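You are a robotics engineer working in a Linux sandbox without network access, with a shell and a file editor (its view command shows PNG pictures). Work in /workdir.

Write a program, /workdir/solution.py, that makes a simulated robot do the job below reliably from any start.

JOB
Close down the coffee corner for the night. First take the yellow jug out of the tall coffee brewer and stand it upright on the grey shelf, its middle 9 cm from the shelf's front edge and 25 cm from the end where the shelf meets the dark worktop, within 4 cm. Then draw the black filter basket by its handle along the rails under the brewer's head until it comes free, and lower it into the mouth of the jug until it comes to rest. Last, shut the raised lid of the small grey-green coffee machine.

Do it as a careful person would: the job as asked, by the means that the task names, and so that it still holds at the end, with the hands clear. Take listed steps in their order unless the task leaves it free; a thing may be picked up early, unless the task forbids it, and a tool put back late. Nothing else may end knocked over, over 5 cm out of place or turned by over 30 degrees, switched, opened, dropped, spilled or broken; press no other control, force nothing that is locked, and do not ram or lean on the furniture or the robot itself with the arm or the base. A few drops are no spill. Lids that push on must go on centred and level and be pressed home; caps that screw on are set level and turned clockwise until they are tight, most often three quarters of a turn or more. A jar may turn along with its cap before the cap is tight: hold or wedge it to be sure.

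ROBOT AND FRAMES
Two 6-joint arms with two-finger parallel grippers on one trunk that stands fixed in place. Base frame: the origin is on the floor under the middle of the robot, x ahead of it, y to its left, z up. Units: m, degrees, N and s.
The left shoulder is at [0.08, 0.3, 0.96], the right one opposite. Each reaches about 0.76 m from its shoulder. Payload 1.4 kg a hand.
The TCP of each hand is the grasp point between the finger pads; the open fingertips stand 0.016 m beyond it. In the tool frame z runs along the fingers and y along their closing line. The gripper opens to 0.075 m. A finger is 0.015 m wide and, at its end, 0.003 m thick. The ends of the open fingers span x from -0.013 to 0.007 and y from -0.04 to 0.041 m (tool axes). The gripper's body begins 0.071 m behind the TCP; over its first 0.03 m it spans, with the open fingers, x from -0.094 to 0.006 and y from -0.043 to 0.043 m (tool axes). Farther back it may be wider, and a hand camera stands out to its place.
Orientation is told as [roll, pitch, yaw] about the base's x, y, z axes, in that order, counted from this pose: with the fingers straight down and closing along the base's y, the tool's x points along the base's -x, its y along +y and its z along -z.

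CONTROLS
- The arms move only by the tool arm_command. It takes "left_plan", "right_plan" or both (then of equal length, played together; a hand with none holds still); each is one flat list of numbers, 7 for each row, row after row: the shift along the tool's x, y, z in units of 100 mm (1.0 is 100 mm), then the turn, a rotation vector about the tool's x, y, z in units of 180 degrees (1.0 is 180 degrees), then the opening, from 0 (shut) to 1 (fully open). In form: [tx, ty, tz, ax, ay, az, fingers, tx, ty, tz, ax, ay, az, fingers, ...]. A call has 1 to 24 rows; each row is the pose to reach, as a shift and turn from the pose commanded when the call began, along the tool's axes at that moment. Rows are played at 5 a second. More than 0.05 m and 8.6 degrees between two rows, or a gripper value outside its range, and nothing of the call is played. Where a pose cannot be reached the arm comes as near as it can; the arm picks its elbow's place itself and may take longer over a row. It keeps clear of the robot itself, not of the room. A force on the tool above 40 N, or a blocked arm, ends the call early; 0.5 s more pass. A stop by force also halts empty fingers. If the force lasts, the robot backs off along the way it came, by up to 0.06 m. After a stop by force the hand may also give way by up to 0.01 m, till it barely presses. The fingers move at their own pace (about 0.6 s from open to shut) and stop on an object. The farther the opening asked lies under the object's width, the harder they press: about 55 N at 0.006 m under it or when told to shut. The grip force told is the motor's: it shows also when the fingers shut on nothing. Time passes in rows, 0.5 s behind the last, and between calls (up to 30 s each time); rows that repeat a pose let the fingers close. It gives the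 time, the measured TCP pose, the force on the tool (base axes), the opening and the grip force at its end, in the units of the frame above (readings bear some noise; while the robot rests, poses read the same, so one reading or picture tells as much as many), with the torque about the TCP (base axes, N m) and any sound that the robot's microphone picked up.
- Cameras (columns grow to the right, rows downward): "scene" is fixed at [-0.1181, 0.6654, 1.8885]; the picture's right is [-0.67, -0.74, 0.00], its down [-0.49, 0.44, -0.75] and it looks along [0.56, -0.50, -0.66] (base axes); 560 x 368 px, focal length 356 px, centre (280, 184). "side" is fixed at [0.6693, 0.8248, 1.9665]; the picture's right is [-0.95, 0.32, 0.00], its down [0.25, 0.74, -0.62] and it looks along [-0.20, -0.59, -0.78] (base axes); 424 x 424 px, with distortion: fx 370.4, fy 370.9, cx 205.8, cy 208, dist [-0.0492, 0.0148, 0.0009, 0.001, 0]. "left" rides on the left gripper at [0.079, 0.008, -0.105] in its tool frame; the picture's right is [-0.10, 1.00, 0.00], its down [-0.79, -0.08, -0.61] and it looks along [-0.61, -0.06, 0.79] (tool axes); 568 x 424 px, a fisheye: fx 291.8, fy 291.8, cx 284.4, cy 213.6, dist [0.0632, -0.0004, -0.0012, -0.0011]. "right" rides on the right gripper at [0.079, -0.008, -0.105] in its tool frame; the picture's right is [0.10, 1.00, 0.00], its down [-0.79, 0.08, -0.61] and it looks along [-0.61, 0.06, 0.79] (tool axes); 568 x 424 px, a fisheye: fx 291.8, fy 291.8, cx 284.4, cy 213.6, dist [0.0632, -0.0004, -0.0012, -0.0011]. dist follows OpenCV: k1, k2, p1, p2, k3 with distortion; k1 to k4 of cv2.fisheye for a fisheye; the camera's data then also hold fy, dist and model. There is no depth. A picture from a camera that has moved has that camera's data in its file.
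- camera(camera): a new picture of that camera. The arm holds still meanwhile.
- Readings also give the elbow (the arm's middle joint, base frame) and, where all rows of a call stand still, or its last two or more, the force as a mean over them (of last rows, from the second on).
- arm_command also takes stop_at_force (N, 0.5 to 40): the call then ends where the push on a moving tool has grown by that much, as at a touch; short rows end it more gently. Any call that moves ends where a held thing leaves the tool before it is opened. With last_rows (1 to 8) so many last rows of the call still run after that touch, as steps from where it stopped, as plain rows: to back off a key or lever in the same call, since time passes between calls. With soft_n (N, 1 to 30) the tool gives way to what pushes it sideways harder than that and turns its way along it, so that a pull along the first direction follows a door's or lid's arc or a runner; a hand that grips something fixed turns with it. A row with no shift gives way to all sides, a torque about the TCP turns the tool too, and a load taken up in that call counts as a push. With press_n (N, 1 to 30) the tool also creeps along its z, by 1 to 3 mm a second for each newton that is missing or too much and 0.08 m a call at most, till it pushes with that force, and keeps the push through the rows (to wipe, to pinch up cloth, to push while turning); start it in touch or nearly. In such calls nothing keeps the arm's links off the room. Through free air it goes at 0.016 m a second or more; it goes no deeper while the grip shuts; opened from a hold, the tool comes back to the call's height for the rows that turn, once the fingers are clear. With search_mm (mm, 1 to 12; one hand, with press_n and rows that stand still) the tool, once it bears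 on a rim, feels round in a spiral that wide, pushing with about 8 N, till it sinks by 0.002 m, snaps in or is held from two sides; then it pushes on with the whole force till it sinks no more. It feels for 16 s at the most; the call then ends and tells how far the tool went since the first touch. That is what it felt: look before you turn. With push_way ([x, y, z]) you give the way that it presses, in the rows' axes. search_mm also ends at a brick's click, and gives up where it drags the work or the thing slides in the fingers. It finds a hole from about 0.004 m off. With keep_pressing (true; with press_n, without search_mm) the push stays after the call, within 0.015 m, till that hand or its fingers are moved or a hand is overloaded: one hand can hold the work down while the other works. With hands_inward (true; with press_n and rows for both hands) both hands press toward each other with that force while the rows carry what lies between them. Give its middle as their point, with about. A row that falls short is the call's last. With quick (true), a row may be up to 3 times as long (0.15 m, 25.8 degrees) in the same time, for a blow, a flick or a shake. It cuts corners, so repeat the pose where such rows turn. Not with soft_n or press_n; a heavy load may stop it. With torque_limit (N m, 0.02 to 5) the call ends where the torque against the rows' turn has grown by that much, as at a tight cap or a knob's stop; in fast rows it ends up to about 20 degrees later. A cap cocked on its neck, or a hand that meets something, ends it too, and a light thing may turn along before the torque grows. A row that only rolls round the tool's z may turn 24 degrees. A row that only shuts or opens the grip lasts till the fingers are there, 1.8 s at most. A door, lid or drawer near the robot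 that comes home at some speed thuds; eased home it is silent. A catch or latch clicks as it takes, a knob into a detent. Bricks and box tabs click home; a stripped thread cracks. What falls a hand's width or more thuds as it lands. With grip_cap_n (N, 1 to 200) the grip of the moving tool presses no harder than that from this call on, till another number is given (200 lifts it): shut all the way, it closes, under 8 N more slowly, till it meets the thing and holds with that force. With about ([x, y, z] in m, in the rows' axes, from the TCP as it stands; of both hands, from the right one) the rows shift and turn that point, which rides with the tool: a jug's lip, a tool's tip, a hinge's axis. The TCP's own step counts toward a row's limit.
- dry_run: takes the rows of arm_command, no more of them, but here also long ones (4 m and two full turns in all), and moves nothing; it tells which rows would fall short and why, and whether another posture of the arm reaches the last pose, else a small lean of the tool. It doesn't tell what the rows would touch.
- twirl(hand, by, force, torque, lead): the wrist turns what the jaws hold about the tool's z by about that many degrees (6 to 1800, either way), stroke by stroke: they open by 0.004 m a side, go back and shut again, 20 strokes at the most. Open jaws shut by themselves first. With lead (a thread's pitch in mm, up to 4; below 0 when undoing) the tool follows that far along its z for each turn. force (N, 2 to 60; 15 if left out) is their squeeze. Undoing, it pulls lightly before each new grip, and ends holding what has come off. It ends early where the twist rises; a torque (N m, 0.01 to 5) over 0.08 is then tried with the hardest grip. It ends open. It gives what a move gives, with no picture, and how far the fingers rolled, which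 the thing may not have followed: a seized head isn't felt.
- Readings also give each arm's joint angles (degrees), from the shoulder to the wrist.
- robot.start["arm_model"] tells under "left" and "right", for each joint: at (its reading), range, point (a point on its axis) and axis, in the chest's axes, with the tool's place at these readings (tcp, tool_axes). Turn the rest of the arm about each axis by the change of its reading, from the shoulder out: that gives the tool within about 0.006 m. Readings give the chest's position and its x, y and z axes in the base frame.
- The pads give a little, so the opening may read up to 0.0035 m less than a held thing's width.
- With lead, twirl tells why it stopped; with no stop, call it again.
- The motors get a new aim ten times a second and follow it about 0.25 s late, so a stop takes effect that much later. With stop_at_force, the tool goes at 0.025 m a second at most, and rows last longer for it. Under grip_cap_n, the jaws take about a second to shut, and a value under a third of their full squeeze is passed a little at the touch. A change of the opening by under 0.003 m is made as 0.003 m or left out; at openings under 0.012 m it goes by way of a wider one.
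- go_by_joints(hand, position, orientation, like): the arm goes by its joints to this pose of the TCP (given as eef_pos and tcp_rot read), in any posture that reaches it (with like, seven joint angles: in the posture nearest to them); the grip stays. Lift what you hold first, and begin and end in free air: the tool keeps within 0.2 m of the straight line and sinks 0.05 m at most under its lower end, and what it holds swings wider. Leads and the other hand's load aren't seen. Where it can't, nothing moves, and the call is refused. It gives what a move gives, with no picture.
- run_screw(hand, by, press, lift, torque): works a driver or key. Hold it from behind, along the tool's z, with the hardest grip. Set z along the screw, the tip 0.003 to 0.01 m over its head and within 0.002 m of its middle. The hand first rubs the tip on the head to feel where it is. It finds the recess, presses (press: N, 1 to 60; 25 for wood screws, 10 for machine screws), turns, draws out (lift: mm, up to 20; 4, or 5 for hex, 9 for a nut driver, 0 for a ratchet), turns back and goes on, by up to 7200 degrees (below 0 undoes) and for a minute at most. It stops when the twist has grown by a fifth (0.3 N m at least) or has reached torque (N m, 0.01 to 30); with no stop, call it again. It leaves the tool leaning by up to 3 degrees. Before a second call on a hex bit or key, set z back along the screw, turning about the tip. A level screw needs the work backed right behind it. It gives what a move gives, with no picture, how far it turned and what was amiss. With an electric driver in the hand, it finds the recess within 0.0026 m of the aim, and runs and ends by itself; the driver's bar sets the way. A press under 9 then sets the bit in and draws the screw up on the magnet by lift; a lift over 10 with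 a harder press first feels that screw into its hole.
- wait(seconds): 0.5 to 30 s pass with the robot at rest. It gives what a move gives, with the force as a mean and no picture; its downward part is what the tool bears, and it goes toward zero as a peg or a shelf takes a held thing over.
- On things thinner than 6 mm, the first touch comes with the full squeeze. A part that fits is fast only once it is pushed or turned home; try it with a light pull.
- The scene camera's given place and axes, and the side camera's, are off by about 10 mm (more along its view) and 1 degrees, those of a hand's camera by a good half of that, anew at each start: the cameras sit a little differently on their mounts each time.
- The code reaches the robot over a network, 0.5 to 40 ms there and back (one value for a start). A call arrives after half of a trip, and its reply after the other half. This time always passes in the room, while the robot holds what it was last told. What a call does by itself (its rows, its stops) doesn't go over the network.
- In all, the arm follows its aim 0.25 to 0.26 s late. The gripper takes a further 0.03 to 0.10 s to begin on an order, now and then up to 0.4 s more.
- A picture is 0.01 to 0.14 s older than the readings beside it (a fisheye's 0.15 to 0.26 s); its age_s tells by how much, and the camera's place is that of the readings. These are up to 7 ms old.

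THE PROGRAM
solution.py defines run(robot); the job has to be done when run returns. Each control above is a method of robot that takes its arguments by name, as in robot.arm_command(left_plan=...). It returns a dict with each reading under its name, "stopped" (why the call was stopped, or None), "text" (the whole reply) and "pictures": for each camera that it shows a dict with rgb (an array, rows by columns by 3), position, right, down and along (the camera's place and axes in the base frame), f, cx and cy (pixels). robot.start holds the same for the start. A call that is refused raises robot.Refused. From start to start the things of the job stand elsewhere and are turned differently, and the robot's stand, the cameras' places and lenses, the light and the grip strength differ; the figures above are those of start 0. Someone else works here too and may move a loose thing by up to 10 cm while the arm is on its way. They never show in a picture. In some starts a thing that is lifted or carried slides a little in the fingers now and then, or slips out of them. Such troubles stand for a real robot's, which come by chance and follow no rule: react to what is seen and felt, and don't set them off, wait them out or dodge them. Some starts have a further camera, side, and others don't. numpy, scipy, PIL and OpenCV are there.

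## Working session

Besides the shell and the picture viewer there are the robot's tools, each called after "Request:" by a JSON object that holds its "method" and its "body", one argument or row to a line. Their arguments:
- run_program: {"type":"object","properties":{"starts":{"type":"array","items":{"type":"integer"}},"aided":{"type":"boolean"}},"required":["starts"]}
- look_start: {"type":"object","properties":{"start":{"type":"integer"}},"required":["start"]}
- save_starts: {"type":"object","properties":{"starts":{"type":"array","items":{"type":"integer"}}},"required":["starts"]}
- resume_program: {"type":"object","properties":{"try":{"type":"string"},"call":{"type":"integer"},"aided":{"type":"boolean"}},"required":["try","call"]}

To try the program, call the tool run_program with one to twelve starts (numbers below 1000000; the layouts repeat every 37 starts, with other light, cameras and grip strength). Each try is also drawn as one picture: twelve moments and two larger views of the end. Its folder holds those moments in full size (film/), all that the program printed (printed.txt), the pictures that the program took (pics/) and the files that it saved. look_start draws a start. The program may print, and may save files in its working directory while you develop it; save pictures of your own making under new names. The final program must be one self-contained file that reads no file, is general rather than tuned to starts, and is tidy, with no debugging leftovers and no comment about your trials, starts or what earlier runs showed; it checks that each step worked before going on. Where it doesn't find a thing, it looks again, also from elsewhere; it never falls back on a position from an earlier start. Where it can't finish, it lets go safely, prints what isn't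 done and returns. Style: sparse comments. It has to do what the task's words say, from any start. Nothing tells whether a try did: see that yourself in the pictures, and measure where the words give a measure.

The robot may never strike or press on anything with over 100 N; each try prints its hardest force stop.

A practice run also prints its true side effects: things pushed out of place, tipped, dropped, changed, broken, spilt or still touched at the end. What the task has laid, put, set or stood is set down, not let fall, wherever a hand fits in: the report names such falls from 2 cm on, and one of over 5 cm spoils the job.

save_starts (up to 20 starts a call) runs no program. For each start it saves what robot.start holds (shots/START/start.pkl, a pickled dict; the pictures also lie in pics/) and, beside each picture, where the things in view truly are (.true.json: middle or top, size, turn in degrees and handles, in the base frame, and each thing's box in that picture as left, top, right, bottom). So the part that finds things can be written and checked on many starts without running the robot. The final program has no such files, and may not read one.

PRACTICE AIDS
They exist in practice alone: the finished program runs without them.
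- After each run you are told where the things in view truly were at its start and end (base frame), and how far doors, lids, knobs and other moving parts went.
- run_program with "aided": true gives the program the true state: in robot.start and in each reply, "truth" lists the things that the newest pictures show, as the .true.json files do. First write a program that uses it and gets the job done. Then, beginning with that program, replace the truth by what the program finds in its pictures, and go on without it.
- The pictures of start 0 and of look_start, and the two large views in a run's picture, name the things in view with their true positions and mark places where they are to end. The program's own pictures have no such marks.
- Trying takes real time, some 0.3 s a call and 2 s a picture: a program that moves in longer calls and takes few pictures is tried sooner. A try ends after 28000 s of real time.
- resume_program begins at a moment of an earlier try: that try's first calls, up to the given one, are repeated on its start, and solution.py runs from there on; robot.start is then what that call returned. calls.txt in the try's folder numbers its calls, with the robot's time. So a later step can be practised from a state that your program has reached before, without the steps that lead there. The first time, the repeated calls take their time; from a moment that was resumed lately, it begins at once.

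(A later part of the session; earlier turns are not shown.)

```bash
cd /workdir; cat src/b_see.py
```

```text
from a_geo import *


class Camera:
    def __init__(self, picture, T=None):
        self.rgb = np.asarray(picture['rgb'])
        self.focal = np.array([picture['f'], picture.get('fy', picture['f'])])
        self.centre = np.array([picture['cx'], picture['cy']])
        self.fisheye = picture.get('model') == 'fisheye'
        self.dist = np.array(picture.get('dist', [0] * 5), float)
        axes = Rotation.from_matrix(np.array([picture['right'], picture['down'], picture['along']]).T).as_matrix()
        self.T = pose(picture['position'], axes) if T is None else T
        self.blind = np.zeros(self.rgb.shape[:2], np.uint8)
        red, green, blue = cv2.split(cv2.GaussianBlur(self.rgb.astype(np.float32), (0, 0), 0.7))
        self.grey = (red + green + blue) / 3
        self.gold = np.maximum(np.minimum(red, 1.5 * green) - 1.6 * blue, 0)
        self.purity = self.gold / (red + 25)
        self.yellow = np.clip((self.purity - 0.25) / 0.2, 0, 1)

    @property
    def eye(self):
        return self.T[:3, 3]

    def at(self, T):
        other = copy.copy(self)
        other.T = T
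        return other

    def within(self, frame):
        return self.at(inverse(frame) @ self.T)

    def nudged(self, step, about):
        return self.at(pose(about + step[:3], Rotation.from_rotvec(step[3:]).as_matrix()) @ pose(-about) @ self.T)

    def project(self, points):
        q, k = (points - self.eye) @ self.T[:3, :3], self.dist
        if self.fisheye:
            r = np.hypot(q[..., 0], q[..., 1]) + 1e-12
            angle = np.arctan2(r, q[..., 2])
            a2 = np.minimum(angle, 1.4) ** 2
            xy = q[..., :2] * (angle * (1 + a2 * (k[0] + a2 * (k[1] + a2 * (k[2] + a2 * k[3])))) / r)[..., None]
        else:
            x, y = np.moveaxis(q[..., :2] / np.maximum(q[..., 2:], 1e-3), -1, 0)
            r2 = np.minimum(x * x + y * y, 1.5)
            g = 1 + r2 * (k[0] + r2 * (k[1] + r2 * k[4]))
            xy = np.stack([x * g + 2 * k[2] * x * y + k[3] * (r2 + 2 * x * x),
                           y * g + k[2] * (r2 + 2 * y * y) + 2 * k[3] * x * y], -1)
        return xy * self.focal + self.centre

    def pick(self, image, uv):
        rows, columns = (np.clip(uv[..., 1 - k], 0, image.shape[k] - 1).astype(int) for k in (0, 1))
        return image[rows, columns]

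    def shows(self, uv):
        return np.all((uv > 3) & (uv < np.array(self.blind.shape[::-1]) - 4), -1) & (self.pick(self.blind, uv) == 0)

    def blot(self, corners):
        """Takes a convex body out of what the picture is trusted for."""
        share = np.linspace(0, 1, 7)[:, None, None, None]
        points = (corners[:, None] * share + corners[None] * (1 - share)).reshape(-1, 3)
        points = points[unit(points - self.eye) @ self.T[:3, 2] > 0.1]
        if len(points):
            hull = cv2.convexHull(self.project(points).astype(np.int32))
            self.blind = self.blind.copy()
            cv2.fillConvexPoly(self.blind, hull, 1)
            cv2.polylines(self.blind, [hull], True, 1, 8)

    def sensitivity(self, points, about):
        uv = self.project(points)
        return np.stack([(self.nudged(1e-4 * e, about).project(points) - uv) / 1e-4 for e in np.eye(6)], -1)


class Shape:
    """Edges to look for in a picture, with the solids that hide them. Shade is 1 for light, -1 for dark, 0 for either.

    Of a plain shape, which is all of one colour, only the silhouette counts.
    """
    CORNER, MARK, LEFT, RIGHT = range(4)

    def __init__(self, step, plain=False):
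        self.step, self.plain = step, plain
        self.edges, self.boxes, self.drums, self.screen = np.zeros((0, 15)), [], [], None

    def add(self, points, along, a, b, radius, shade, kind):
        columns = [np.broadcast_to(v, points.shape) for v in (points, along, a, b)]
        columns += [np.broadcast_to(v, len(points)) for v in (radius, shade, kind)]
        self.edges = np.r_[self.edges, np.column_stack(columns)]

    def shares(self, length):
        count = max(2, round(length / self.step))
        return (np.arange(count) + 0.5) / count

    def line(self, p, q, a, shade, b=None, radius=0, sparse=1):
        p, q = np.array(p, float), np.array(q, float)
        points = p + (q - p) * self.shares(norm(q - p) / sparse)[:, None]
        self.add(points, unit(q - p), a, a if b is None else b, radius, shade, self.MARK if b is None else self.CORNER)

    def rod(self, p, q, radius, shade):
        points = p + np.subtract(q, p) * self.shares(norm(np.subtract(q, p)))[:, None]
        for kind in (self.LEFT, self.RIGHT):
            self.add(points, unit(np.subtract(q, p)), 0, 0, radius, shade, kind)

    def block(self, lo, hi, frame=np.eye(4), inset=0.0015):
        self.boxes.append((inverse(frame), np.add(lo, inset), np.subtract(hi, inset)))

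    def box(self, lo, hi, shade, radius=0, frame=np.eye(4)):
        centre, half, R = carry(frame, np.add(lo, hi) / 2), np.subtract(hi, lo) / 2 - radius, frame[:3, :3]
        for i, u, v in itertools.product(range(3), (-1, 1), (-1, 1)):
            j, k = (i + 1) % 3, (i + 2) % 3
            middle, along = centre + u * half[j] * R[:, j] + v * half[k] * R[:, k], half[i] * R[:, i]
            if half[i] > 0.004:
                self.line(middle - along, middle + along, u * R[:, j], shade, v * R[:, k], radius)
        self.block(lo, hi, frame, 0.0015 + 0.3 * radius)

    def ring(self, centre, size, axis, shade, face=None, radius=0, facing=None):
        angles = 2 * np.pi * self.shares(max(2 * np.pi * size, 12 * self.step))[:, None]
        first = unit(np.cross(axis, [0.1, 1, 0.2]))
        out = np.cos(angles) * first + np.sin(angles) * np.cross(axis, first)
        a = out if facing is None else facing
        self.add(centre + (size - radius) * out, np.cross(axis, out), a, a if face is None else face, radius, shade,
                 self.MARK if face is None else self.CORNER)

    def drum(self, x, y, z0, z1, r0, r1, shade, foot=False, top=False, radius=0):
        share = self.shares(z1 - z0)
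        axis = [x, y, z0] + (z1 - z0) * share[:, None] * Z
        for kind in (self.LEFT, self.RIGHT):
            self.add(axis, Z, (r1 - r0) / (z1 - z0) * X, 0, r0 + (r1 - r0) * share, shade, kind)
        if foot:
            self.ring((x, y, z0 + radius), r0, Z, shade, -Z, radius)
        if top:
            self.ring((x, y, z1 - radius), r1, Z, shade, Z, radius)
        self.drums.append((x, y, z0 + 0.002 + 0.6 * radius, z1 - 0.002, r0 - 0.002, r1 - 0.002))

    def behind(self, jug=None, basket=None):
        """Lets the jug and the basket, at these poses, hide a part of the shape."""
        self.screen = Shape(1)
        if jug is not None:
            x, y, z = carry(jug, JUG_H * Z)
            self.screen.drums.append((x, y, z - JUG_H, z + 0.003, JUG_R + 0.004, JUG_R + 0.004))
        if basket is not None:
            x, y, z = basket[:3, 3]
            self.screen.drums.append((x, y, z - 0.074, z + 0.016, 0.032, 0.069))
            for box in (HANDLE_BOX, EARS_BOX):
                self.screen.block(*box, basket, -0.003)
        return self

    def hidden(self, eye, points):
        ray = points - eye
        reach, hidden = np.inf if self.plain else 1 - 0.004 / norm(ray), np.zeros(ray.shape[:-1], bool)
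        for frame, lo, hi in self.boxes:
            start, d = carry(frame, eye), ray @ frame[:3, :3].T + 1e-12
            t0, t1 = (lo - start) / d, (hi - start) / d
            enter, leave = np.minimum(t0, t1).max(-1), np.maximum(t0, t1).min(-1)
            hidden |= (enter < leave) & (leave > 0) & (enter < reach)
        for x, y, z0, z1, r0, r1 in self.drums:
            start, flat, rise = eye[:2] - [x, y], ray[..., :2], ray[..., 2] + 1e-12
            t0, t1 = (z0 - eye[2]) / rise, (z1 - eye[2]) / rise
            enter, leave = np.maximum(np.minimum(t0, t1), 0), np.minimum(np.maximum(t0, t1), reach)
            t = np.clip(-(flat @ start) / (dot(flat, flat) + 1e-12), enter, leave)
            radius = r0 + (r1 - r0) * (eye[2] + t * rise - z0) / (z1 - z0)
            hidden |= (enter < leave) & (norm(start + t[..., None] * flat) < radius)
        return hidden | self.screen.hidden(eye, points) if self.screen else hidden

    def seen(self, camera):
        """The visible outline: points, their pixels, outward normals in the picture and shades."""
        core, along, a, b = np.split(self.edges[:, :12], 4, 1)
        radius, shade, kind = self.edges[:, 12:].T
        ray, curved = core - camera.eye, kind >= self.LEFT
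        out = unit(np.cross(along, ray))
        out *= np.where(curved, np.where(kind == self.LEFT, 1, -1), np.sign(dot(out, a + b)))[:, None]
        flat = ray - dot(ray, along)[:, None] * along
        lean = np.clip(radius / (norm(flat) + 1e-9), 0, 0.9)[:, None]
        out = out * np.sqrt(1 - lean ** 2) - unit(flat) * lean
        points, along = core + radius[:, None] * out, along + (curved * a[:, 0])[:, None] * out
        uv = camera.project(points)
        tangent = camera.project(points + 0.002 * along) - uv
        normal = unit(tangent[:, ::-1] * [-1, 1])
        normal *= np.sign(dot(normal, camera.project(points + 0.002 * out) - uv))[:, None]
        good = (kind != self.CORNER) | ((dot(out, a) > 0) & (dot(out, b) > 0))
        good &= camera.shows(uv) & (unit(ray) @ camera.T[:3, 2] > 0.3)
        good &= norm(tangent) * norm(ray) > 0.0005 * camera.focal[0]
        good[good] = ~self.hidden(camera.eye, points[good])
        return points[good], uv[good], normal[good], shade[good]


def find_edges(image, uv, normal, shade, reach):
    """Along each normal, how far off the likeliest edge is and how clear it is."""
    steps = np.arange(-reach - 2, reach + 3)
    profile = 0
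    for aside in (-1.5, 0, 1.5):
        grid = uv[:, None] + steps[:, None] * normal[:, None] + aside * normal[:, None, ::-1] * [-1, 1] - 0.5
        u, v = np.moveaxis(grid.astype(np.float32), -1, 0)
        profile = profile + cv2.remap(image, u, v, cv2.INTER_LINEAR, borderMode=cv2.BORDER_REPLICATE) / 3
    drop = profile[:, :-2] - profile[:, 2:]
    drop = np.where(shade[:, None] == 0, abs(drop), drop * shade[:, None])
    contrast = drop[:, 1:-1] / (profile[:, 2:-2] + 25)
    peak = (drop[:, 1:-1] >= drop[:, :-2]) & (drop[:, 1:-1] > drop[:, 2:])
    score = np.where(peak, np.tanh(contrast / 0.25), 0) * np.exp(-0.5 * (steps[2:-2] / (0.8 * reach)) ** 2)
    row, best = np.arange(len(uv)), score.argmax(1)
    a, b, c = (drop[row, best + k] for k in range(3))
    offset = steps[best + 2] + np.clip(0.5 * (a - c) / np.minimum(a - 2 * b + c, -1e-6), -0.5, 0.5)
    return offset, np.where(score[row, best] > 0, np.clip((contrast[row, best] - 0.04) / 0.16, 0, 1), 0)


def edge_maps(image, blur):
    gx, gy = cv2.Sobel(image, cv2.CV_32F, 1, 0) / 4, cv2.Sobel(image, cv2.CV_32F, 0, 1) / 4
    slope = np.hypot(gx, gy) + 1e-6
    strength, maps = np.clip((slope / (image + 25) - 0.04) / 0.2, 0, 1), []
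    for angle in np.arange(16) * np.pi / 8:
        facing = np.clip((-gx * float(np.cos(angle)) - gy * float(np.sin(angle))) / slope, 0, 1)
        thick = cv2.dilate(strength * np.where(facing > 0.6, facing, 0) ** 12, np.ones((blur, blur), np.uint8))
        maps.append(cv2.GaussianBlur(thick, (0, 0), blur / 2 + 0.3))
    maps = np.array(maps)
    return np.concatenate([maps, np.maximum(maps[:8], maps[8:])])


def edge_support(maps, uv, normal, shade):
    k = np.round(bearing(normal) / 22.5).astype(int)
    k = np.where(shade == 0, 16 + k % 8, (k + 8 * (shade < 0)) % 16)
    u, v = np.clip(uv[..., 0], 0, maps.shape[2] - 1).astype(int), np.clip(uv[..., 1], 0, maps.shape[1] - 1).astype(int)
    return maps[k, v, u].mean(-1)


def snap(shape, camera, image, spread, about, step=np.zeros(6), reaches=(6, 4, 3, 2, 2)):
    """Moves the camera till the shape's outline lies on the image's edges; gives the match (0 to 1) and the camera."""
    for reach in reaches:
        moved = camera.nudged(step, about)
        points, uv, normal, shade = shape.seen(moved)
        if len(points) < 12:
            return 0, camera
        offset, weight = find_edges(image, uv, normal, shade, reach)
        if image is camera.gold:  # a gleam may bleach the colour out of an edge
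            place, clear = find_edges(camera.grey, uv, normal, 0 * shade, reach)
            clear *= 0.7 * np.max([camera.pick(camera.yellow, uv - depth * normal) for depth in (5, 15, 30)], 0)
            offset, weight = np.where(weight < clear, (place, clear), (offset, weight))
        J, change = np.einsum('ni,nij->nj', normal, moved.sensitivity(points, about + step[:3])), np.zeros(6)
        for _ in range(5):
            w = 0.25 * weight / (1 + ((offset - J @ change) / (0.3 * reach)) ** 2)
            stiffness = J.T @ (J * w[:, None]) + np.diag(spread ** -2)
            change = np.linalg.solve(stiffness, J.T @ (w * offset) - step / spread ** 2)
        step = step + change
    return np.mean(weight * np.exp(-0.5 * ((offset - J @ change) / 0.8) ** 2)), camera.nudged(step, about)


def locate(shape, camera, image, spread, about, tries=4):
    """As snap, after a search through the given spread of shifts and turns."""
    spread, outline = np.array(spread, float), shape.seen(camera)
    if len(outline[0]) < 20:
        return 0, camera
    points, uv, normal, shade = (column[::len(column) // 250 + 1] for column in outline)
    J, random = camera.sensitivity(points, about), np.random.default_rng(0)
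    metric = np.einsum('nia,nib->ab', J, J) / len(points)
    steps = np.r_[np.zeros((1, 6)), 1.3 * spread * random.normal(size=(6000, 6))]
    maps = {blur: edge_maps(image, blur) for blur in (9, 5, 3)}
    for blur, keep in ((9, 150), (9, 100), (5, 60), (5, 40), (3, 40)):
        moved = uv + (steps @ J.reshape(-1, 6).T).reshape(len(steps), -1, 2)
        cost = 0.002 * dot(steps / spread, steps / spread) - edge_support(maps[blur], moved, normal, shade)
        best = steps[np.argsort(cost)[:keep]]
        scatter = np.linalg.cholesky(inverse(metric * 6 / blur ** 2 + np.diag((0.7 * spread) ** -2)))
        steps = np.repeat(best, 2000 // keep, 0)
        steps = np.r_[best, steps + random.normal(size=steps.shape) @ scatter.T]
    starts = []
    for step in best:
        if all((step - other) @ metric @ (step - other) > 9 for other in starts):
            starts.append(step)
    return max((snap(shape, camera, image, spread, about, step) for step in starts[:tries]), key=lambda fit: fit[0])


def corner_shape(lid, basket_in):
    s, b, m = Shape(0.012), BREWER_Y, MACHINE_Y
    s.line((0.409, WALL_Y, 0.599), (0.409, 1, 0.599), Z, -1, sparse=3)
    s.line((0.015, WALL_Y, 0.599), (0.409, WALL_Y, 0.599), Z, -1, sparse=2)
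    s.line((0.015, WALL_Y, 0), (0.015, WALL_Y, 0.599), -X, -1, sparse=2)
    s.block((0, -1.46, -1), (0.5, WALL_Y, 2), inset=0.003)
    s.line((0, 0, 0), (0.409, 0, 0), -Y, -1)
    s.line((0, WALL_Y, 0), (0, 0, 0), Z, 0, sparse=2)
    s.line((0, WALL_Y, -0.017), (0, 0, -0.017), -Z, 0, sparse=2)

    s.box(*centred(b, 0.0276, 0.38, 0.0978, 0, 0.029), -1, 0.004)
    s.box(*centred(b, 0.221, 0.38, 0.0984, 0.029, 0.43), 1, 0.003)
    s.box(*centred(b, 0.0357, 0.38, 0.0988, 0.43, 0.4483), 0, 0.002)
    s.box(*centred(b, 0.049, 0.38, 0.1009, 0.4483, 0.5447), 0, 0.003)
    s.box(*centred(b, 0.0297, 0.049, 0.1, 0.453, 0.5437), -1, 0.005)
    s.block(*centred(b, 0.036, 0.38, 0.1, 0.44, 0.555))
    s.line((0.0357, b - 0.099, 0.43), (0.0357, b + 0.099, 0.43), -Z, 1)
    s.line((0.0357, b - 0.099, 0.4483), (0.0357, b + 0.099, 0.4483), Z, 1)
    s.ring((0.021, b - 0.062, 0.492), 0.011, X, 1)
    for sign in (1, -1):
        s.box(*centred(b + sign * 0.0847, 0.05, 0.221, 0.0148, 0.4033, 0.4035), 0)
        s.line((0.05, b + sign * 0.07, 0.4033), (0.05, b + sign * 0.0994, 0.4033), -Z, 1)
        s.line((0.05, b + sign * 0.0994, 0.4033), (0.05, b + sign * 0.0994, 0.43), sign * Y, 1)
        s.line((0.0746, m + sign * 0.0579, 0.0213), (0.186, m + sign * 0.0579, 0.0213), sign * Y, -1)
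        s.line((0.19, m + sign * 0.0519, 0.03), (0.19, m + sign * 0.0519, 0.165), sign * Y, -1)
    if basket_in:
        s.drum(*BASKET_HOME[:2], 0.33, 0.4, 0.0295, 0.059, -1, foot=True)
        s.block(*HANDLE_BOX, pose(BASKET_HOME), 0)

    s.box(*centred(m, 0.0816, 0.2118, 0.0689, 0.1653, 0.2537), 1, 0.012)
    s.box(*centred(m, 0.19, 0.2605, 0.0681, 0.02, 0.2684), 1, 0.012)
    s.box(*centred(m, 0.0692, 0.35, 0.0744, 0, 0.0196), 1, 0.007)
    s.line((0.19, m - 0.052, 0.0297), (0.19, m + 0.052, 0.0297), -Z, -1)
    s.ring((0.073, m, 0.2), 0.0116, X, 1)
    s.box(*LID_BOX, -1, 0.007, lid_pose(lid))

    x, y = AIRPOT[:2]
    s.drum(x, y, 0, 0.0237, 0.0753, 0.0753, -1, foot=True)
    s.drum(x, y, 0.0237, 0.2644, 0.075, 0.075, 0)
    s.drum(x, y, 0.2644, 0.338, 0.0753, 0.0753, -1)
    s.drum(x, y, 0.338, 0.3677, 0.0753, 0.046, -1)
    s.drum(x, y, 0.3677, 0.4057, 0.0346, 0.0346, -1, top=True, radius=0.006)
    s.ring((x, y, 0.0237), 0.0753, Z, -1, facing=Z)
    s.ring((x, y, 0.2644), 0.0753, Z, -1, facing=-Z)
    s.drum(*KITCHEN_ROLL[:2], 0, 0.2537, 0.0514, 0.0514, 1, foot=True, top=True)
    return s


def finger_shape(side, opening):
    s = Shape(0.003)
    for sign in (1, -1):
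        def at(x, y, z):
            return x, sign * (y + opening / 2) + 0.001, z
        plated = sign == side
        wide, knee, heel = (0.021, -0.0515, -0.0683) if plated else (0.023, -0.0545, -0.0624)
        outer = [at(0.0058, 0.0016, 0.016), at(0.0074, 0.0059, -0.0146), at(0.0074, wide, knee), at(0.0074, wide, heel)]
        inner = [at(0.0058, 0, 0.016), at(-0.0088, 0, 0.0155), at(-0.0473, 0, -0.0416)]
        for points, out in ((outer, sign * Y), (inner, -sign * Y - X)):
            for p, q in zip(points, points[1:]):
                s.line(p, q, out, -1)
        if plated:
            s.line(at(0.0074, -0.016, -0.0643), at(0.0074, -0.03, -0.0643), Z, -1)
        else:
            s.line(at(0.0074, wide, heel), at(-0.0176, wide, heel), -Z, -1)
    return s


def hand_parts(side, opening):
    """Convex parts of a gripper, as corners in its tool frame."""
    middle = [(0.007, 0.0065, -0.015), (-0.028, 0, -0.015), (0.007, 0, -0.015)]
    tip = [(0.007, 0, 0.016), (0.007, 0.002, 0.016), (-0.009, 0, 0.016), (-0.009, 0.002, 0.016)]
    root = [(0.007, 0.022, -0.052), (0.007, 0.022, -0.07), (0.007, 0, -0.07), (-0.06, 0, -0.06), (-0.06, 0.022, -0.07)]
    carriage = list(itertools.product((0.008, -0.02), (-0.038, 0.022), (-0.064, -0.08)))
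    parts = [(np.array(part) + opening / 2 * Y) * [1, sign, 1]
             for sign in (1, -1) for part in (middle + tip, middle + root)]
    return parts + [(np.array(carriage) + opening / 2 * Y) * [1, side, 1],
                    np.array(list(itertools.product((0.008, -0.09), (-0.046, 0.046), (-0.072, -0.11))))]


def camera_mount(picture, side, opening):
    """Where a hand's camera really sits, from the outline of the fingers in its picture."""
    along = unit(np.array([-0.609, -0.06 * side, 0.791]))
    down = unit(np.cross(along, [-0.098 * side, 0.995, 0]))
    camera = Camera(picture, pose((0.079, 0.008 * side, -0.105), np.array([np.cross(down, along), down, along]).T))
    return locate(finger_shape(side, opening), camera, camera.grey, [0.005] * 3 + [0.009] * 3, camera.eye)[1].T


def find_corner(camera, around, span):
    """The match, and the room's origin in the base frame as this camera sees it."""
    shape, steps = corner_shape(60, True), np.arange(-span, span + 0.001, 0.015)
    origins = around + np.array(list(itertools.product(steps[abs(steps) < 0.16], steps, [0])))
    points, _, normal, shade = shape.seen(camera.within(pose(around)))
    support = edge_support(edge_maps(camera.grey, 9), camera.project(points + origins[:, None]), normal, shade)
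    starts = []
    for origin in origins[np.argsort(-support)]:
        if len(starts) < 3 and all(norm(origin - other) > 0.04 for other in starts):
            starts.append(origin)
    middle, fits = np.array([0.1, -0.65, 0.2]), []
    for origin in starts:
        view = camera.within(pose(origin))
        match, view = locate(shape, view, view.grey, [0.015] * 6, view.eye, 2)
        fits.append((match, carry(camera.T @ inverse(view.T), middle) - middle))
    return max(fits, key=lambda fit: fit[0])


def jug_shape(loop):
    s = Shape(0.005, plain=True)
    s.drum(0, 0, 0.01, JUG_H, JUG_R, JUG_R, 1, top=True, radius=0.001)
    s.ring((0, 0, 0.008), JUG_R, Z, 1, -Z, 0.008)
    if loop:
        s.drum(LOOP_R, 0, LOOP_LOW + 0.004, LOOP_HIGH - 0.004, BAR_R, BAR_R, 1)
        for z in (LOOP_LOW, LOOP_HIGH):
            s.rod((JUG_R + 0.003, 0, z), (LOOP_R - 0.01, 0, z), BAR_R, 1)
            s.block((JUG_R, -0.005, z - 0.005), (LOOP_R, 0.005, z + 0.005), inset=0)
    return s


def ground(points):
    on_plate = (abs(points[..., 1] - BREWER_Y) < 0.1) & (points[..., 0] > 0.027)
    return PLATE_Z * on_plate


def spot_jug(view, around, span):
    """The likeliest place of the standing jug near a given one."""
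    steps = np.arange(-span, span + 0.001, 0.006)
    feet = around + np.array(list(itertools.product(steps[abs(steps) < 0.16], steps, [0])))
    feet[:, 2] = ground(feet)
    feet = feet[feet[:, 0] > 0]
    away = unit((feet - view.eye) * [1, 1, 0])
    lean = np.clip(JUG_R / norm((feet - view.eye)[:, :2]), 0, 0.9)[:, None]
    rim = feet + JUG_H * Z + np.sign(view.eye[2] - JUG_H - feet[:, 2:]) * JUG_R * away
    probes = [(feet - JUG_R * away, -Z), (rim, Z)] * 2
    for sign, height in itertools.product((1, -1), (0.03, 0.08, 0.13, 0.18)):
        out = sign * np.cross(Z, away) * np.sqrt(1 - lean ** 2) - lean * away
        probes.append((feet + JUG_R * out + height * Z, out))
    score = 0
    for (edge, out), depth in itertools.product(probes, (0.007, 0.018)):
        inner, outer = view.project(edge - depth * out), view.project(edge + depth * out)
        usable = view.shows(inner) & view.shows(outer)
        score = score + usable * view.pick(view.yellow, inner) * (1 - view.pick(view.yellow, outer)) / (2 * len(probes))
    return feet[score.argmax()]


def cross_bearings(sightings):
    """The place that agrees best with some (view, place) pairs, each of which is vague along its line of sight."""
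    total, weighted = 0, 0
    for view, place in sightings:
        ray = (place - view.eye) * [1, 1, 0]
        weight = (np.eye(3) - 0.93 * np.outer(unit(ray), unit(ray))) / norm(ray) ** 3
        total, weighted = total + weight, weighted + weight @ place
    return np.linalg.solve(total, weighted)


def basket_shape(free):
    """In its rails, the basket's rim and ears do not stand out from the brewer's dark underside."""
    s = Shape(0.004, plain=True)
    s.drum(0, 0, -0.071, 0.013 * free, 0.0295, 0.065 if free else 0.0595, -1, foot=True, top=free)
    s.box(*HANDLE_BOX, 0, 0.003)
    (x0, y0, z0), (x1, y1, z1) = EARS_BOX
    for ear in (((x0, y0, z0), (x1, -0.064, z1)), ((x0, 0.064, z0), (x1, y1, z1))):
        if free:
            s.box(*ear, -1)
        else:
            s.block(*ear)
    return s


def fit(shape, view, image, frame, spread, about):
    """The match, and the pose near the given one at which a thing's outline lies on the image's edges."""
    match, fitted = locate(shape, view.within(frame), image, spread, about, 2)
    return match, view.T @ inverse(fitted.T)


def fit_jug(view, jug, spread, loop=False, about=JUG_H / 2 * Z, basket=None):
    shape = jug_shape(loop).behind(basket=None if basket is None else inverse(jug) @ basket)
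    return fit(shape, view, view.gold, jug, spread, about)


def fit_basket(view, basket, spread, free=True, about=np.zeros(3), jug=None):
    shape = basket_shape(free).behind(jug=None if jug is None else inverse(basket) @ jug)
    return fit(shape, view, view.grey, basket, spread, about)


def fit_lid(view, expected):
    """Whether the lid shows, and its angle: the expected one unless another fits the picture clearly better."""
    angles, maps, scores = np.r_[expected, 0:96:2], edge_maps(view.grey, 3), []
    for angle in angles:
        shape = Shape(0.005, plain=True)
        shape.box(*LID_BOX, -1, 0.007, lid_pose(angle))
        _, uv, normal, shade = shape.seen(view)
        scores.append(len(uv) and len(uv) * (edge_support(maps, uv, normal, shade) - 0.25))
    return max(scores) > 6, angles[np.argmax(scores)] if max(scores) > scores[0] + 6 else expected


YAWS = np.arange(-180, 180, 3)


def loop_votes(view, foot, room):
    """For each turn of the jug, how well a handle there would fit thin yellow bars beside the body."""
    spots = [(LOOP_R, 0, z) for z in np.linspace(LOOP_LOW + 0.005, LOOP_HIGH - 0.005, 8)]
    spots += [(x, 0, z) for z in (LOOP_LOW, LOOP_HIGH) for x in (0.08, 0.09, 0.1)]
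    points = foot + np.array([spots @ rot(Z, yaw).T for yaw in YAWS])
    across = unit(np.cross(Z, foot - view.eye))
    outward = np.sign((points - foot) @ across)[..., None] * across
    outward[:, 8:11], outward[:, 11:] = -Z, Z
    body = Shape(1, plain=True)
    body.drums.append((*foot - 0.003 * Z, foot[2] + JUG_H + 0.003, JUG_R + 0.005, JUG_R + 0.005))
    uv, next_to = view.project(points), view.project(points + 0.018 * outward)
    usable = view.shows(uv) & ~body.hidden(view.eye, points) & ~room.hidden(view.eye, points)
    contrast = np.clip((view.pick(view.purity, uv) - view.pick(view.purity, next_to)) / 0.2, 0, 1)
    votes = np.sum(usable * (2 * np.minimum(view.pick(view.yellow, uv), contrast) - 1), 1)
    return votes - np.clip(votes, 0, 3)  # a few yellow spots may be a mirror image


def loop_bearing(votes):
    """Where the handle points: the middle of the best turns, which span the far side if it is hidden."""
    smooth = np.convolve(np.pad(votes, 2, 'wrap'), np.ones(5) / 5, 'valid')
    best = smooth > smooth.max() - 0.5
    runs = [np.cumprod(np.roll(best, -first)).sum() for first in range(len(YAWS))]
    return YAWS[np.argmax(runs)] + 1.5 * (max(runs) - 1)
```

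```bash
cd /workdir; cat dev/hook.py dev/p9.py dev/mk.sh dev/final.py dev/ed.py; sed -n 1,40p dev/t10.py; grep -n "SURVEY\|PLAN\|Trying\|STOP" runs/042_start189/printed.txt runs/042_start212/printed.txt; ls runs/042_start189 | head -150 | tr '\n' ' '
```

```text
import time,traceback
_run=run
KEEP=True
def _wrap(cls,name,after=None,before=None):
    f=getattr(cls,name)
    def g(s,*a,**k):
        if before: before(s,*a,**k)
        try: r=f(s,*a,**k)
        except Setback as e:
            if cls is Job: log('  !!',name,e)
            raise
        if after: after(s,r,*a,**k)
        return r
    setattr(cls,name,g)
def _lagtell(h,r,way,**k):
    w=getattr(h,'_want',None);h._want=None
    tell(h,('err '+str(np.round(1000*(h.T[:3,3]-w[:3,3]),1))+' %.1f'%gap(h.T,w)[1]) if w is not None else 'trim')
_wrap(Hand,'command',_lagtell)
_wrap(Hand,'move',before=lambda h,*w,**k:setattr(h,'_want',w[-1]))
_wrap(Hand,'set_grip',lambda h,r,o:tell(h,'grip %.3f'%o))
def _al(h,r,view,shape,*a):
    log(h.robot.n,'align',h.name,round(r[0],2),offs(h))
    if KEEP: keep(h.robot,'al_'+h.name,r[1],(shape,np.eye(4),'grey'),hand=h.T,reading=h.reading,mount=h.mount,origin=h.origin)
_wrap(Hand,'align',_al)
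_fit=fit
def fit(shape,view,image,frame,spread,about):
    q,J=_fit(shape,view,image,frame,spread,about);jug=image is view.gold
    log(SPY.n,'  fit','jug' if jug else 'basket',round(q,2),jstr(J),'| was',frame[:3,3],'|',true_of(SPY,jug))
    if KEEP: keep(SPY,'jug' if jug else 'basket',view,(shape,J,'gold' if jug else 'grey'),prior=frame,fit=J,spread=spread,about=about)
    return q,J
_lid=fit_lid
def fit_lid(view,e):
    a=_lid(view,e);log(SPY.n,'  lid',a,'expected',e);return a
def _gd(h,g,F):
    T=F@g.way[-1];return f"{h.name} {g.part} az,dip {ang(T)} roll {T[2,1]:.1f} G {g.way[-1][:3,3]}"
_wrap(Job,'plan_jug',lambda j,r:print('PLAN',_gd(r[0],r[1],j.jug),'-> yaw',round(bearing(r[2][-1][:3,0]))))
_wrap(Job,'plan_basket',lambda j,r:print('PLAN',_gd(r[0],r[1],j.basket),'-> yaw',round(bearing(r[3][:,0]))))
_wrap(Job,'survey',lambda j,r:print('SURVEY',j.jug[:2,3],round(bearing(j.jug[:3,0])),true_of(SPY,1)))
_wrap(Job,'press',lambda j,r,h,T,F:(print if h.clicked else log)('F',F,h.clicked,np.round(1000*(h.T[:3,3]-T[:3,3])),ang(T)))
for _n in [n for n in vars(Job) if n in('grasp','set_down','let_go','move_jug','move_basket','shut_lid','park','get_bearings','lower_basket','draw_basket','watch_jug')]:
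    _wrap(Job,_n,before=lambda j,*a,_n=_n,**k:log('--',_n,'t',SPY.last.get('time_s')))
def _save(j,*a,**k):
    for h in j.hands: h.robot=None
    pickle.dump([[{k:(tuple(v) if isinstance(v,Load) else v) for k,v in vars(h).items()} for h in j.hands],{k:v for k,v in vars(j).items() if k not in('hands','busy','robot')},j.busy and j.busy.name],open(f'state{SPY.n:03d}.pkl','wb'))
    for h in j.hands: h.robot=SPY
for _n in('move_jug','move_basket','shut_lid','survey'): _wrap(Job,_n,before=_save)
def restore(path):
    hs,d,busy=pickle.load(open('/workdir/runs/'+path,'rb'));j=Job.__new__(Job);vars(j).update(d);j.hands=[];j.robot=SPY
    for v in hs:
        h=Hand.__new__(Hand);vars(h).update(v);h.robot=SPY;h.load=h.load and Load(*h.load);j.hands.append(h)
    j.busy=next((h for h in j.hands if h.name==busy),None);SPY.n=int(path[-7:-4]);return j
def run(robot):
    global SPY
    SPY=Spy(robot)
    try: (globals().get('test') or _run)(SPY)
    except Exception: print(traceback.format_exc()[-900:])
_wrap(Hand,'renew_aim',lambda h,r:tell(h,'renewed '+str(h.robot.last.get('stopped'))))
def test(robot):
    j=restore('039_start248/state080.pkl')
    j.move_jug();j.survey()
#!/bin/bash
cd /workdir
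cat src/a_geo.py src/b_see.py src/c_hand.py src/d_plan.py src/e_job.py dev/dbg.py "$@" dev/hook.py | grep -v '^from [a-e]_[a-z]* import' > solution.py
python -c "import ast;ast.parse(open('solution.py').read())"
import re,sys
src=sys.argv[1] if len(sys.argv)>1 else '/workdir/src';out=sys.argv[2] if len(sys.argv)>2 else '/workdir/solution.py'
parts=[]
for f,title in (('a_geo',None),('b_see','Seeing'),('c_hand','Moving'),('d_plan','Planning'),('e_job','The job')):
    s=re.sub(r'^from [a-e]_[a-z]* import \*\n','',open(f'{src}/{f}.py').read(),flags=re.M).strip('\n')
    parts.append(s if title is None else f'# {title}\n\n'+s)
open(out,'w').write('\n\n\n'.join(parts)+'\n')
A,B,C,D,E=['/workdir/src/'+f for f in('a_geo.py','b_see.py','c_hand.py','d_plan.py','e_job.py')]
def sub(f,a,b,n=1):
    s=open(f).read();assert a in s,(f,a);open(f,'w').write(s.replace(a,b,n))
def cut(f,a,b,new):
    s=open(f).read();i=s.index(a);j=s.index(b,i) if b else len(s);open(f,'w').write(s[:i]+new+s[j:])
import sys,pickle,glob,numpy as np
sys.path.insert(0,'/tmp');import old_sol,new_sol
def loadv(M,f):
    d=pickle.load(open(f,'rb'));T=d['T']
    pic=dict(rgb=d['rgb'],f=d['focal'][0],fy=d['focal'][1],cx=d['centre'][0],cy=d['centre'][1],model='fisheye',dist=d['dist'],position=T[:3,3],right=T[:3,0],down=T[:3,1],along=T[:3,2])
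    v=M.Camera(pic,T);v.blind=np.unpackbits(d['blind'])[:v.blind.size].reshape(v.blind.shape);return v,d
class R:
    Refused=KeyError
    def __init__(s,n): s.start=pickle.load(open(f'/workdir/shots/{n}/start.pkl','rb'))
def probe(M):
    out=[]
    for n,yaw in ((0,-77),(4,0),(18,59),(21,150)):
        j=M.Job(R(n));out+=[j.hands[0].origin,j.hands[0].mount,j.hands[1].mount]
        j.note_jug(np.array([.11,-.79,0]),yaw)
        out+=[T for h,T in j.vantages(j.jug[:3,3])]
        h,g,fr=j.plan_jug();out+=[np.array(fr),np.array(g.way),g.merit]
        out+=j.route(h,j.jug@g.way[0])
        out.append(j.lid_way(h,10))
    for f in sorted(glob.glob('/workdir/runs/035_start152/v*_al_*.pkl'))[:8]:
        v,d=loadv(M,f);m,c=M.locate(M.corner_shape(60,True),v,v.grey,[.007]*3+[.03]*3,d['hand'][:3,3]);out+=[m,c.T,M.spot_jug(v,np.array([.12,-.8,0]),.2),M.fit_lid(v,60)[1]]
    for f in sorted(glob.glob('/workdir/runs/035_start152/v*_jug.pkl'))[:8]:
        v,d=loadv(M,f);out+=M.fit_jug(v,d['prior'],d['spread'],True,d['about']);out.append(M.loop_votes(v,d['prior'][:3,3],M.corner_shape(60,False)))
    return out
a,b=probe(old_sol),probe(new_sol);print(len(a),len(b),max(np.abs(np.array(x)-np.array(y)).max() for x,y in zip(a,b)))
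runs/042_start189/printed.txt:1:SURVEY [ 0.089 -0.835] 0 
runs/042_start189/printed.txt:2:PLAN right rim az,dip [-10.  20.] roll 0.0 G [0.019 0.059 0.184] -> yaw 70
runs/042_start189/printed.txt:3:  STOP 32 stopped in row 19 (right hand): the held thing left the tool; the commanded pose is now the measured one
runs/042_start189/printed.txt:4:Trying again, as the right arm came to a halt (stopped in row 19 (right hand): the held thing left the tool; the commanded pose is now the measured one).
runs/042_start189/printed.txt:5:SURVEY [ 0.151 -0.796] 152 
runs/042_start189/printed.txt:6:PLAN right loop az,dip [31.5  0. ] roll 0.0 G [ 0.106 -0.005  0.125] -> yaw -172
runs/042_start189/printed.txt:7:SURVEY [ 0.102 -0.253] -174 
runs/042_start189/printed.txt:8:PLAN right handle az,dip [ 0. -5.] roll 0.0 G [-0.119  0.    -0.002] -> yaw 40
runs/042_start189/printed.txt:9:SURVEY [ 0.063 -0.276] 42 
runs/042_start189/printed.txt:10:Trying again, as no hand can get at the jug.
runs/042_start189/printed.txt:11:SURVEY [ 0.081 -0.256] 9 
runs/042_start212/printed.txt:1:SURVEY [ 0.09  -0.776] 2 
runs/042_start212/printed.txt:2:PLAN right rim az,dip [-38.5  20. ] roll 0.0 G [-0.033 -0.052  0.184] -> yaw 58
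runs/042_start212/printed.txt:3:SURVEY [ 0.063 -0.794] 57 
runs/042_start212/printed.txt:4:PLAN right loop az,dip [-13.   0.] roll 0.0 G [0.107 0.006 0.125] -> yaw 134
runs/042_start212/printed.txt:5:SURVEY [ 0.07  -0.799] 136 
runs/042_start212/printed.txt:6:PLAN right loop az,dip [16.5 10. ] roll 0.0 G [ 0.106 -0.005  0.124] -> yaw -164
runs/042_start212/printed.txt:7:SURVEY [ 0.109 -0.247] -168 
runs/042_start212/printed.txt:8:PLAN right handle az,dip [ 0. -5.] roll 0.0 G [-0.119  0.    -0.002] -> yaw 50
runs/042_start212/printed.txt:9:SURVEY [ 0.093 -0.252] 27 
calls.txt film film.png log.txt pics printed.txt solution.py state008.pkl state015.pkl state035.pkl state039.pkl state061.pkl state067.pkl state096.pkl state106.pkl state116.pkl v003_al_left.jpg v003_al_left.pkl v007_al_right.jpg v007_al_right.pkl v010_al_right.jpg v010_al_right.pkl v010_jug.jpg v010_jug.pkl v012_al_right.jpg v012_al_right.pkl v012_jug.jpg v012_jug.pkl v015_al_left.jpg v015_al_left.pkl v015_jug.jpg v015_jug.pkl v018_al_right.jpg v018_al_right.pkl v018_jug.jpg v018_jug.pkl v027_jug.jpg v027_jug.pkl v029_jug.jpg v029_jug.pkl v031_jug.jpg v031_jug.pkl v037_al_right.jpg v037_al_right.pkl v037_jug.jpg v037_jug.pkl v039_al_right.jpg v039_al_right.pkl v039_jug.jpg v039_jug.pkl v041_al_right.jpg v041_al_right.pkl v041_jug.jpg v041_jug.pkl v048_jug.jpg v048_jug.pkl v051_jug.jpg v051_jug.pkl v053_jug.jpg v053_jug.pkl v055_jug.jpg v055_jug.pkl v057_jug.jpg v057_jug.pkl v065_al_left.jpg v065_al_left.pkl v065_jug.jpg v065_jug.pkl v067_al_left.jpg v067_al_left.pkl v067_jug.jpg v067_jug.pkl v070_al_right.jpg v070_al_right.pkl v070_basket.jpg v070_basket.pkl v076_basket.jpg v076_basket.pkl v081_basket.jpg v081_basket.pkl v085_al_left.jpg v085_al_left.pkl v085_jug.jpg v085_jug.pkl v087_al_right.jpg v087_al_right.pkl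 v087_basket.jpg v087_basket.pkl v090_basket.jpg v090_basket.pkl v090_jug.jpg v090_jug.pkl v099_al_left.jpg v099_al_left.pkl v099_basket.jpg v099_basket.pkl v099_jug.jpg v099_jug.pkl v101_al_left.jpg v101_al_left.pkl v101_jug.jpg v101_jug.pkl v104_al_right.jpg v104_al_right.pkl v104_jug.jpg v104_jug.pkl v106_al_right.jpg v106_al_right.pkl v106_jug.jpg v106_jug.pkl v109_al_left.jpg v109_al_left.pkl v109_basket.jpg v109_basket.pkl v109_jug.jpg v109_jug.pkl v111_al_left.jpg v111_al_left.pkl v111_jug.jpg v111_jug.pkl v114_al_right.jpg v114_al_right.pkl v114_jug.jpg v114_jug.pkl v116_al_right.jpg v116_al_right.pkl v116_jug.jpg v116_jug.pkl v118_al_right.jpg v118_al_right.pkl v125_al_right.jpg v125_al_right.pkl 
```

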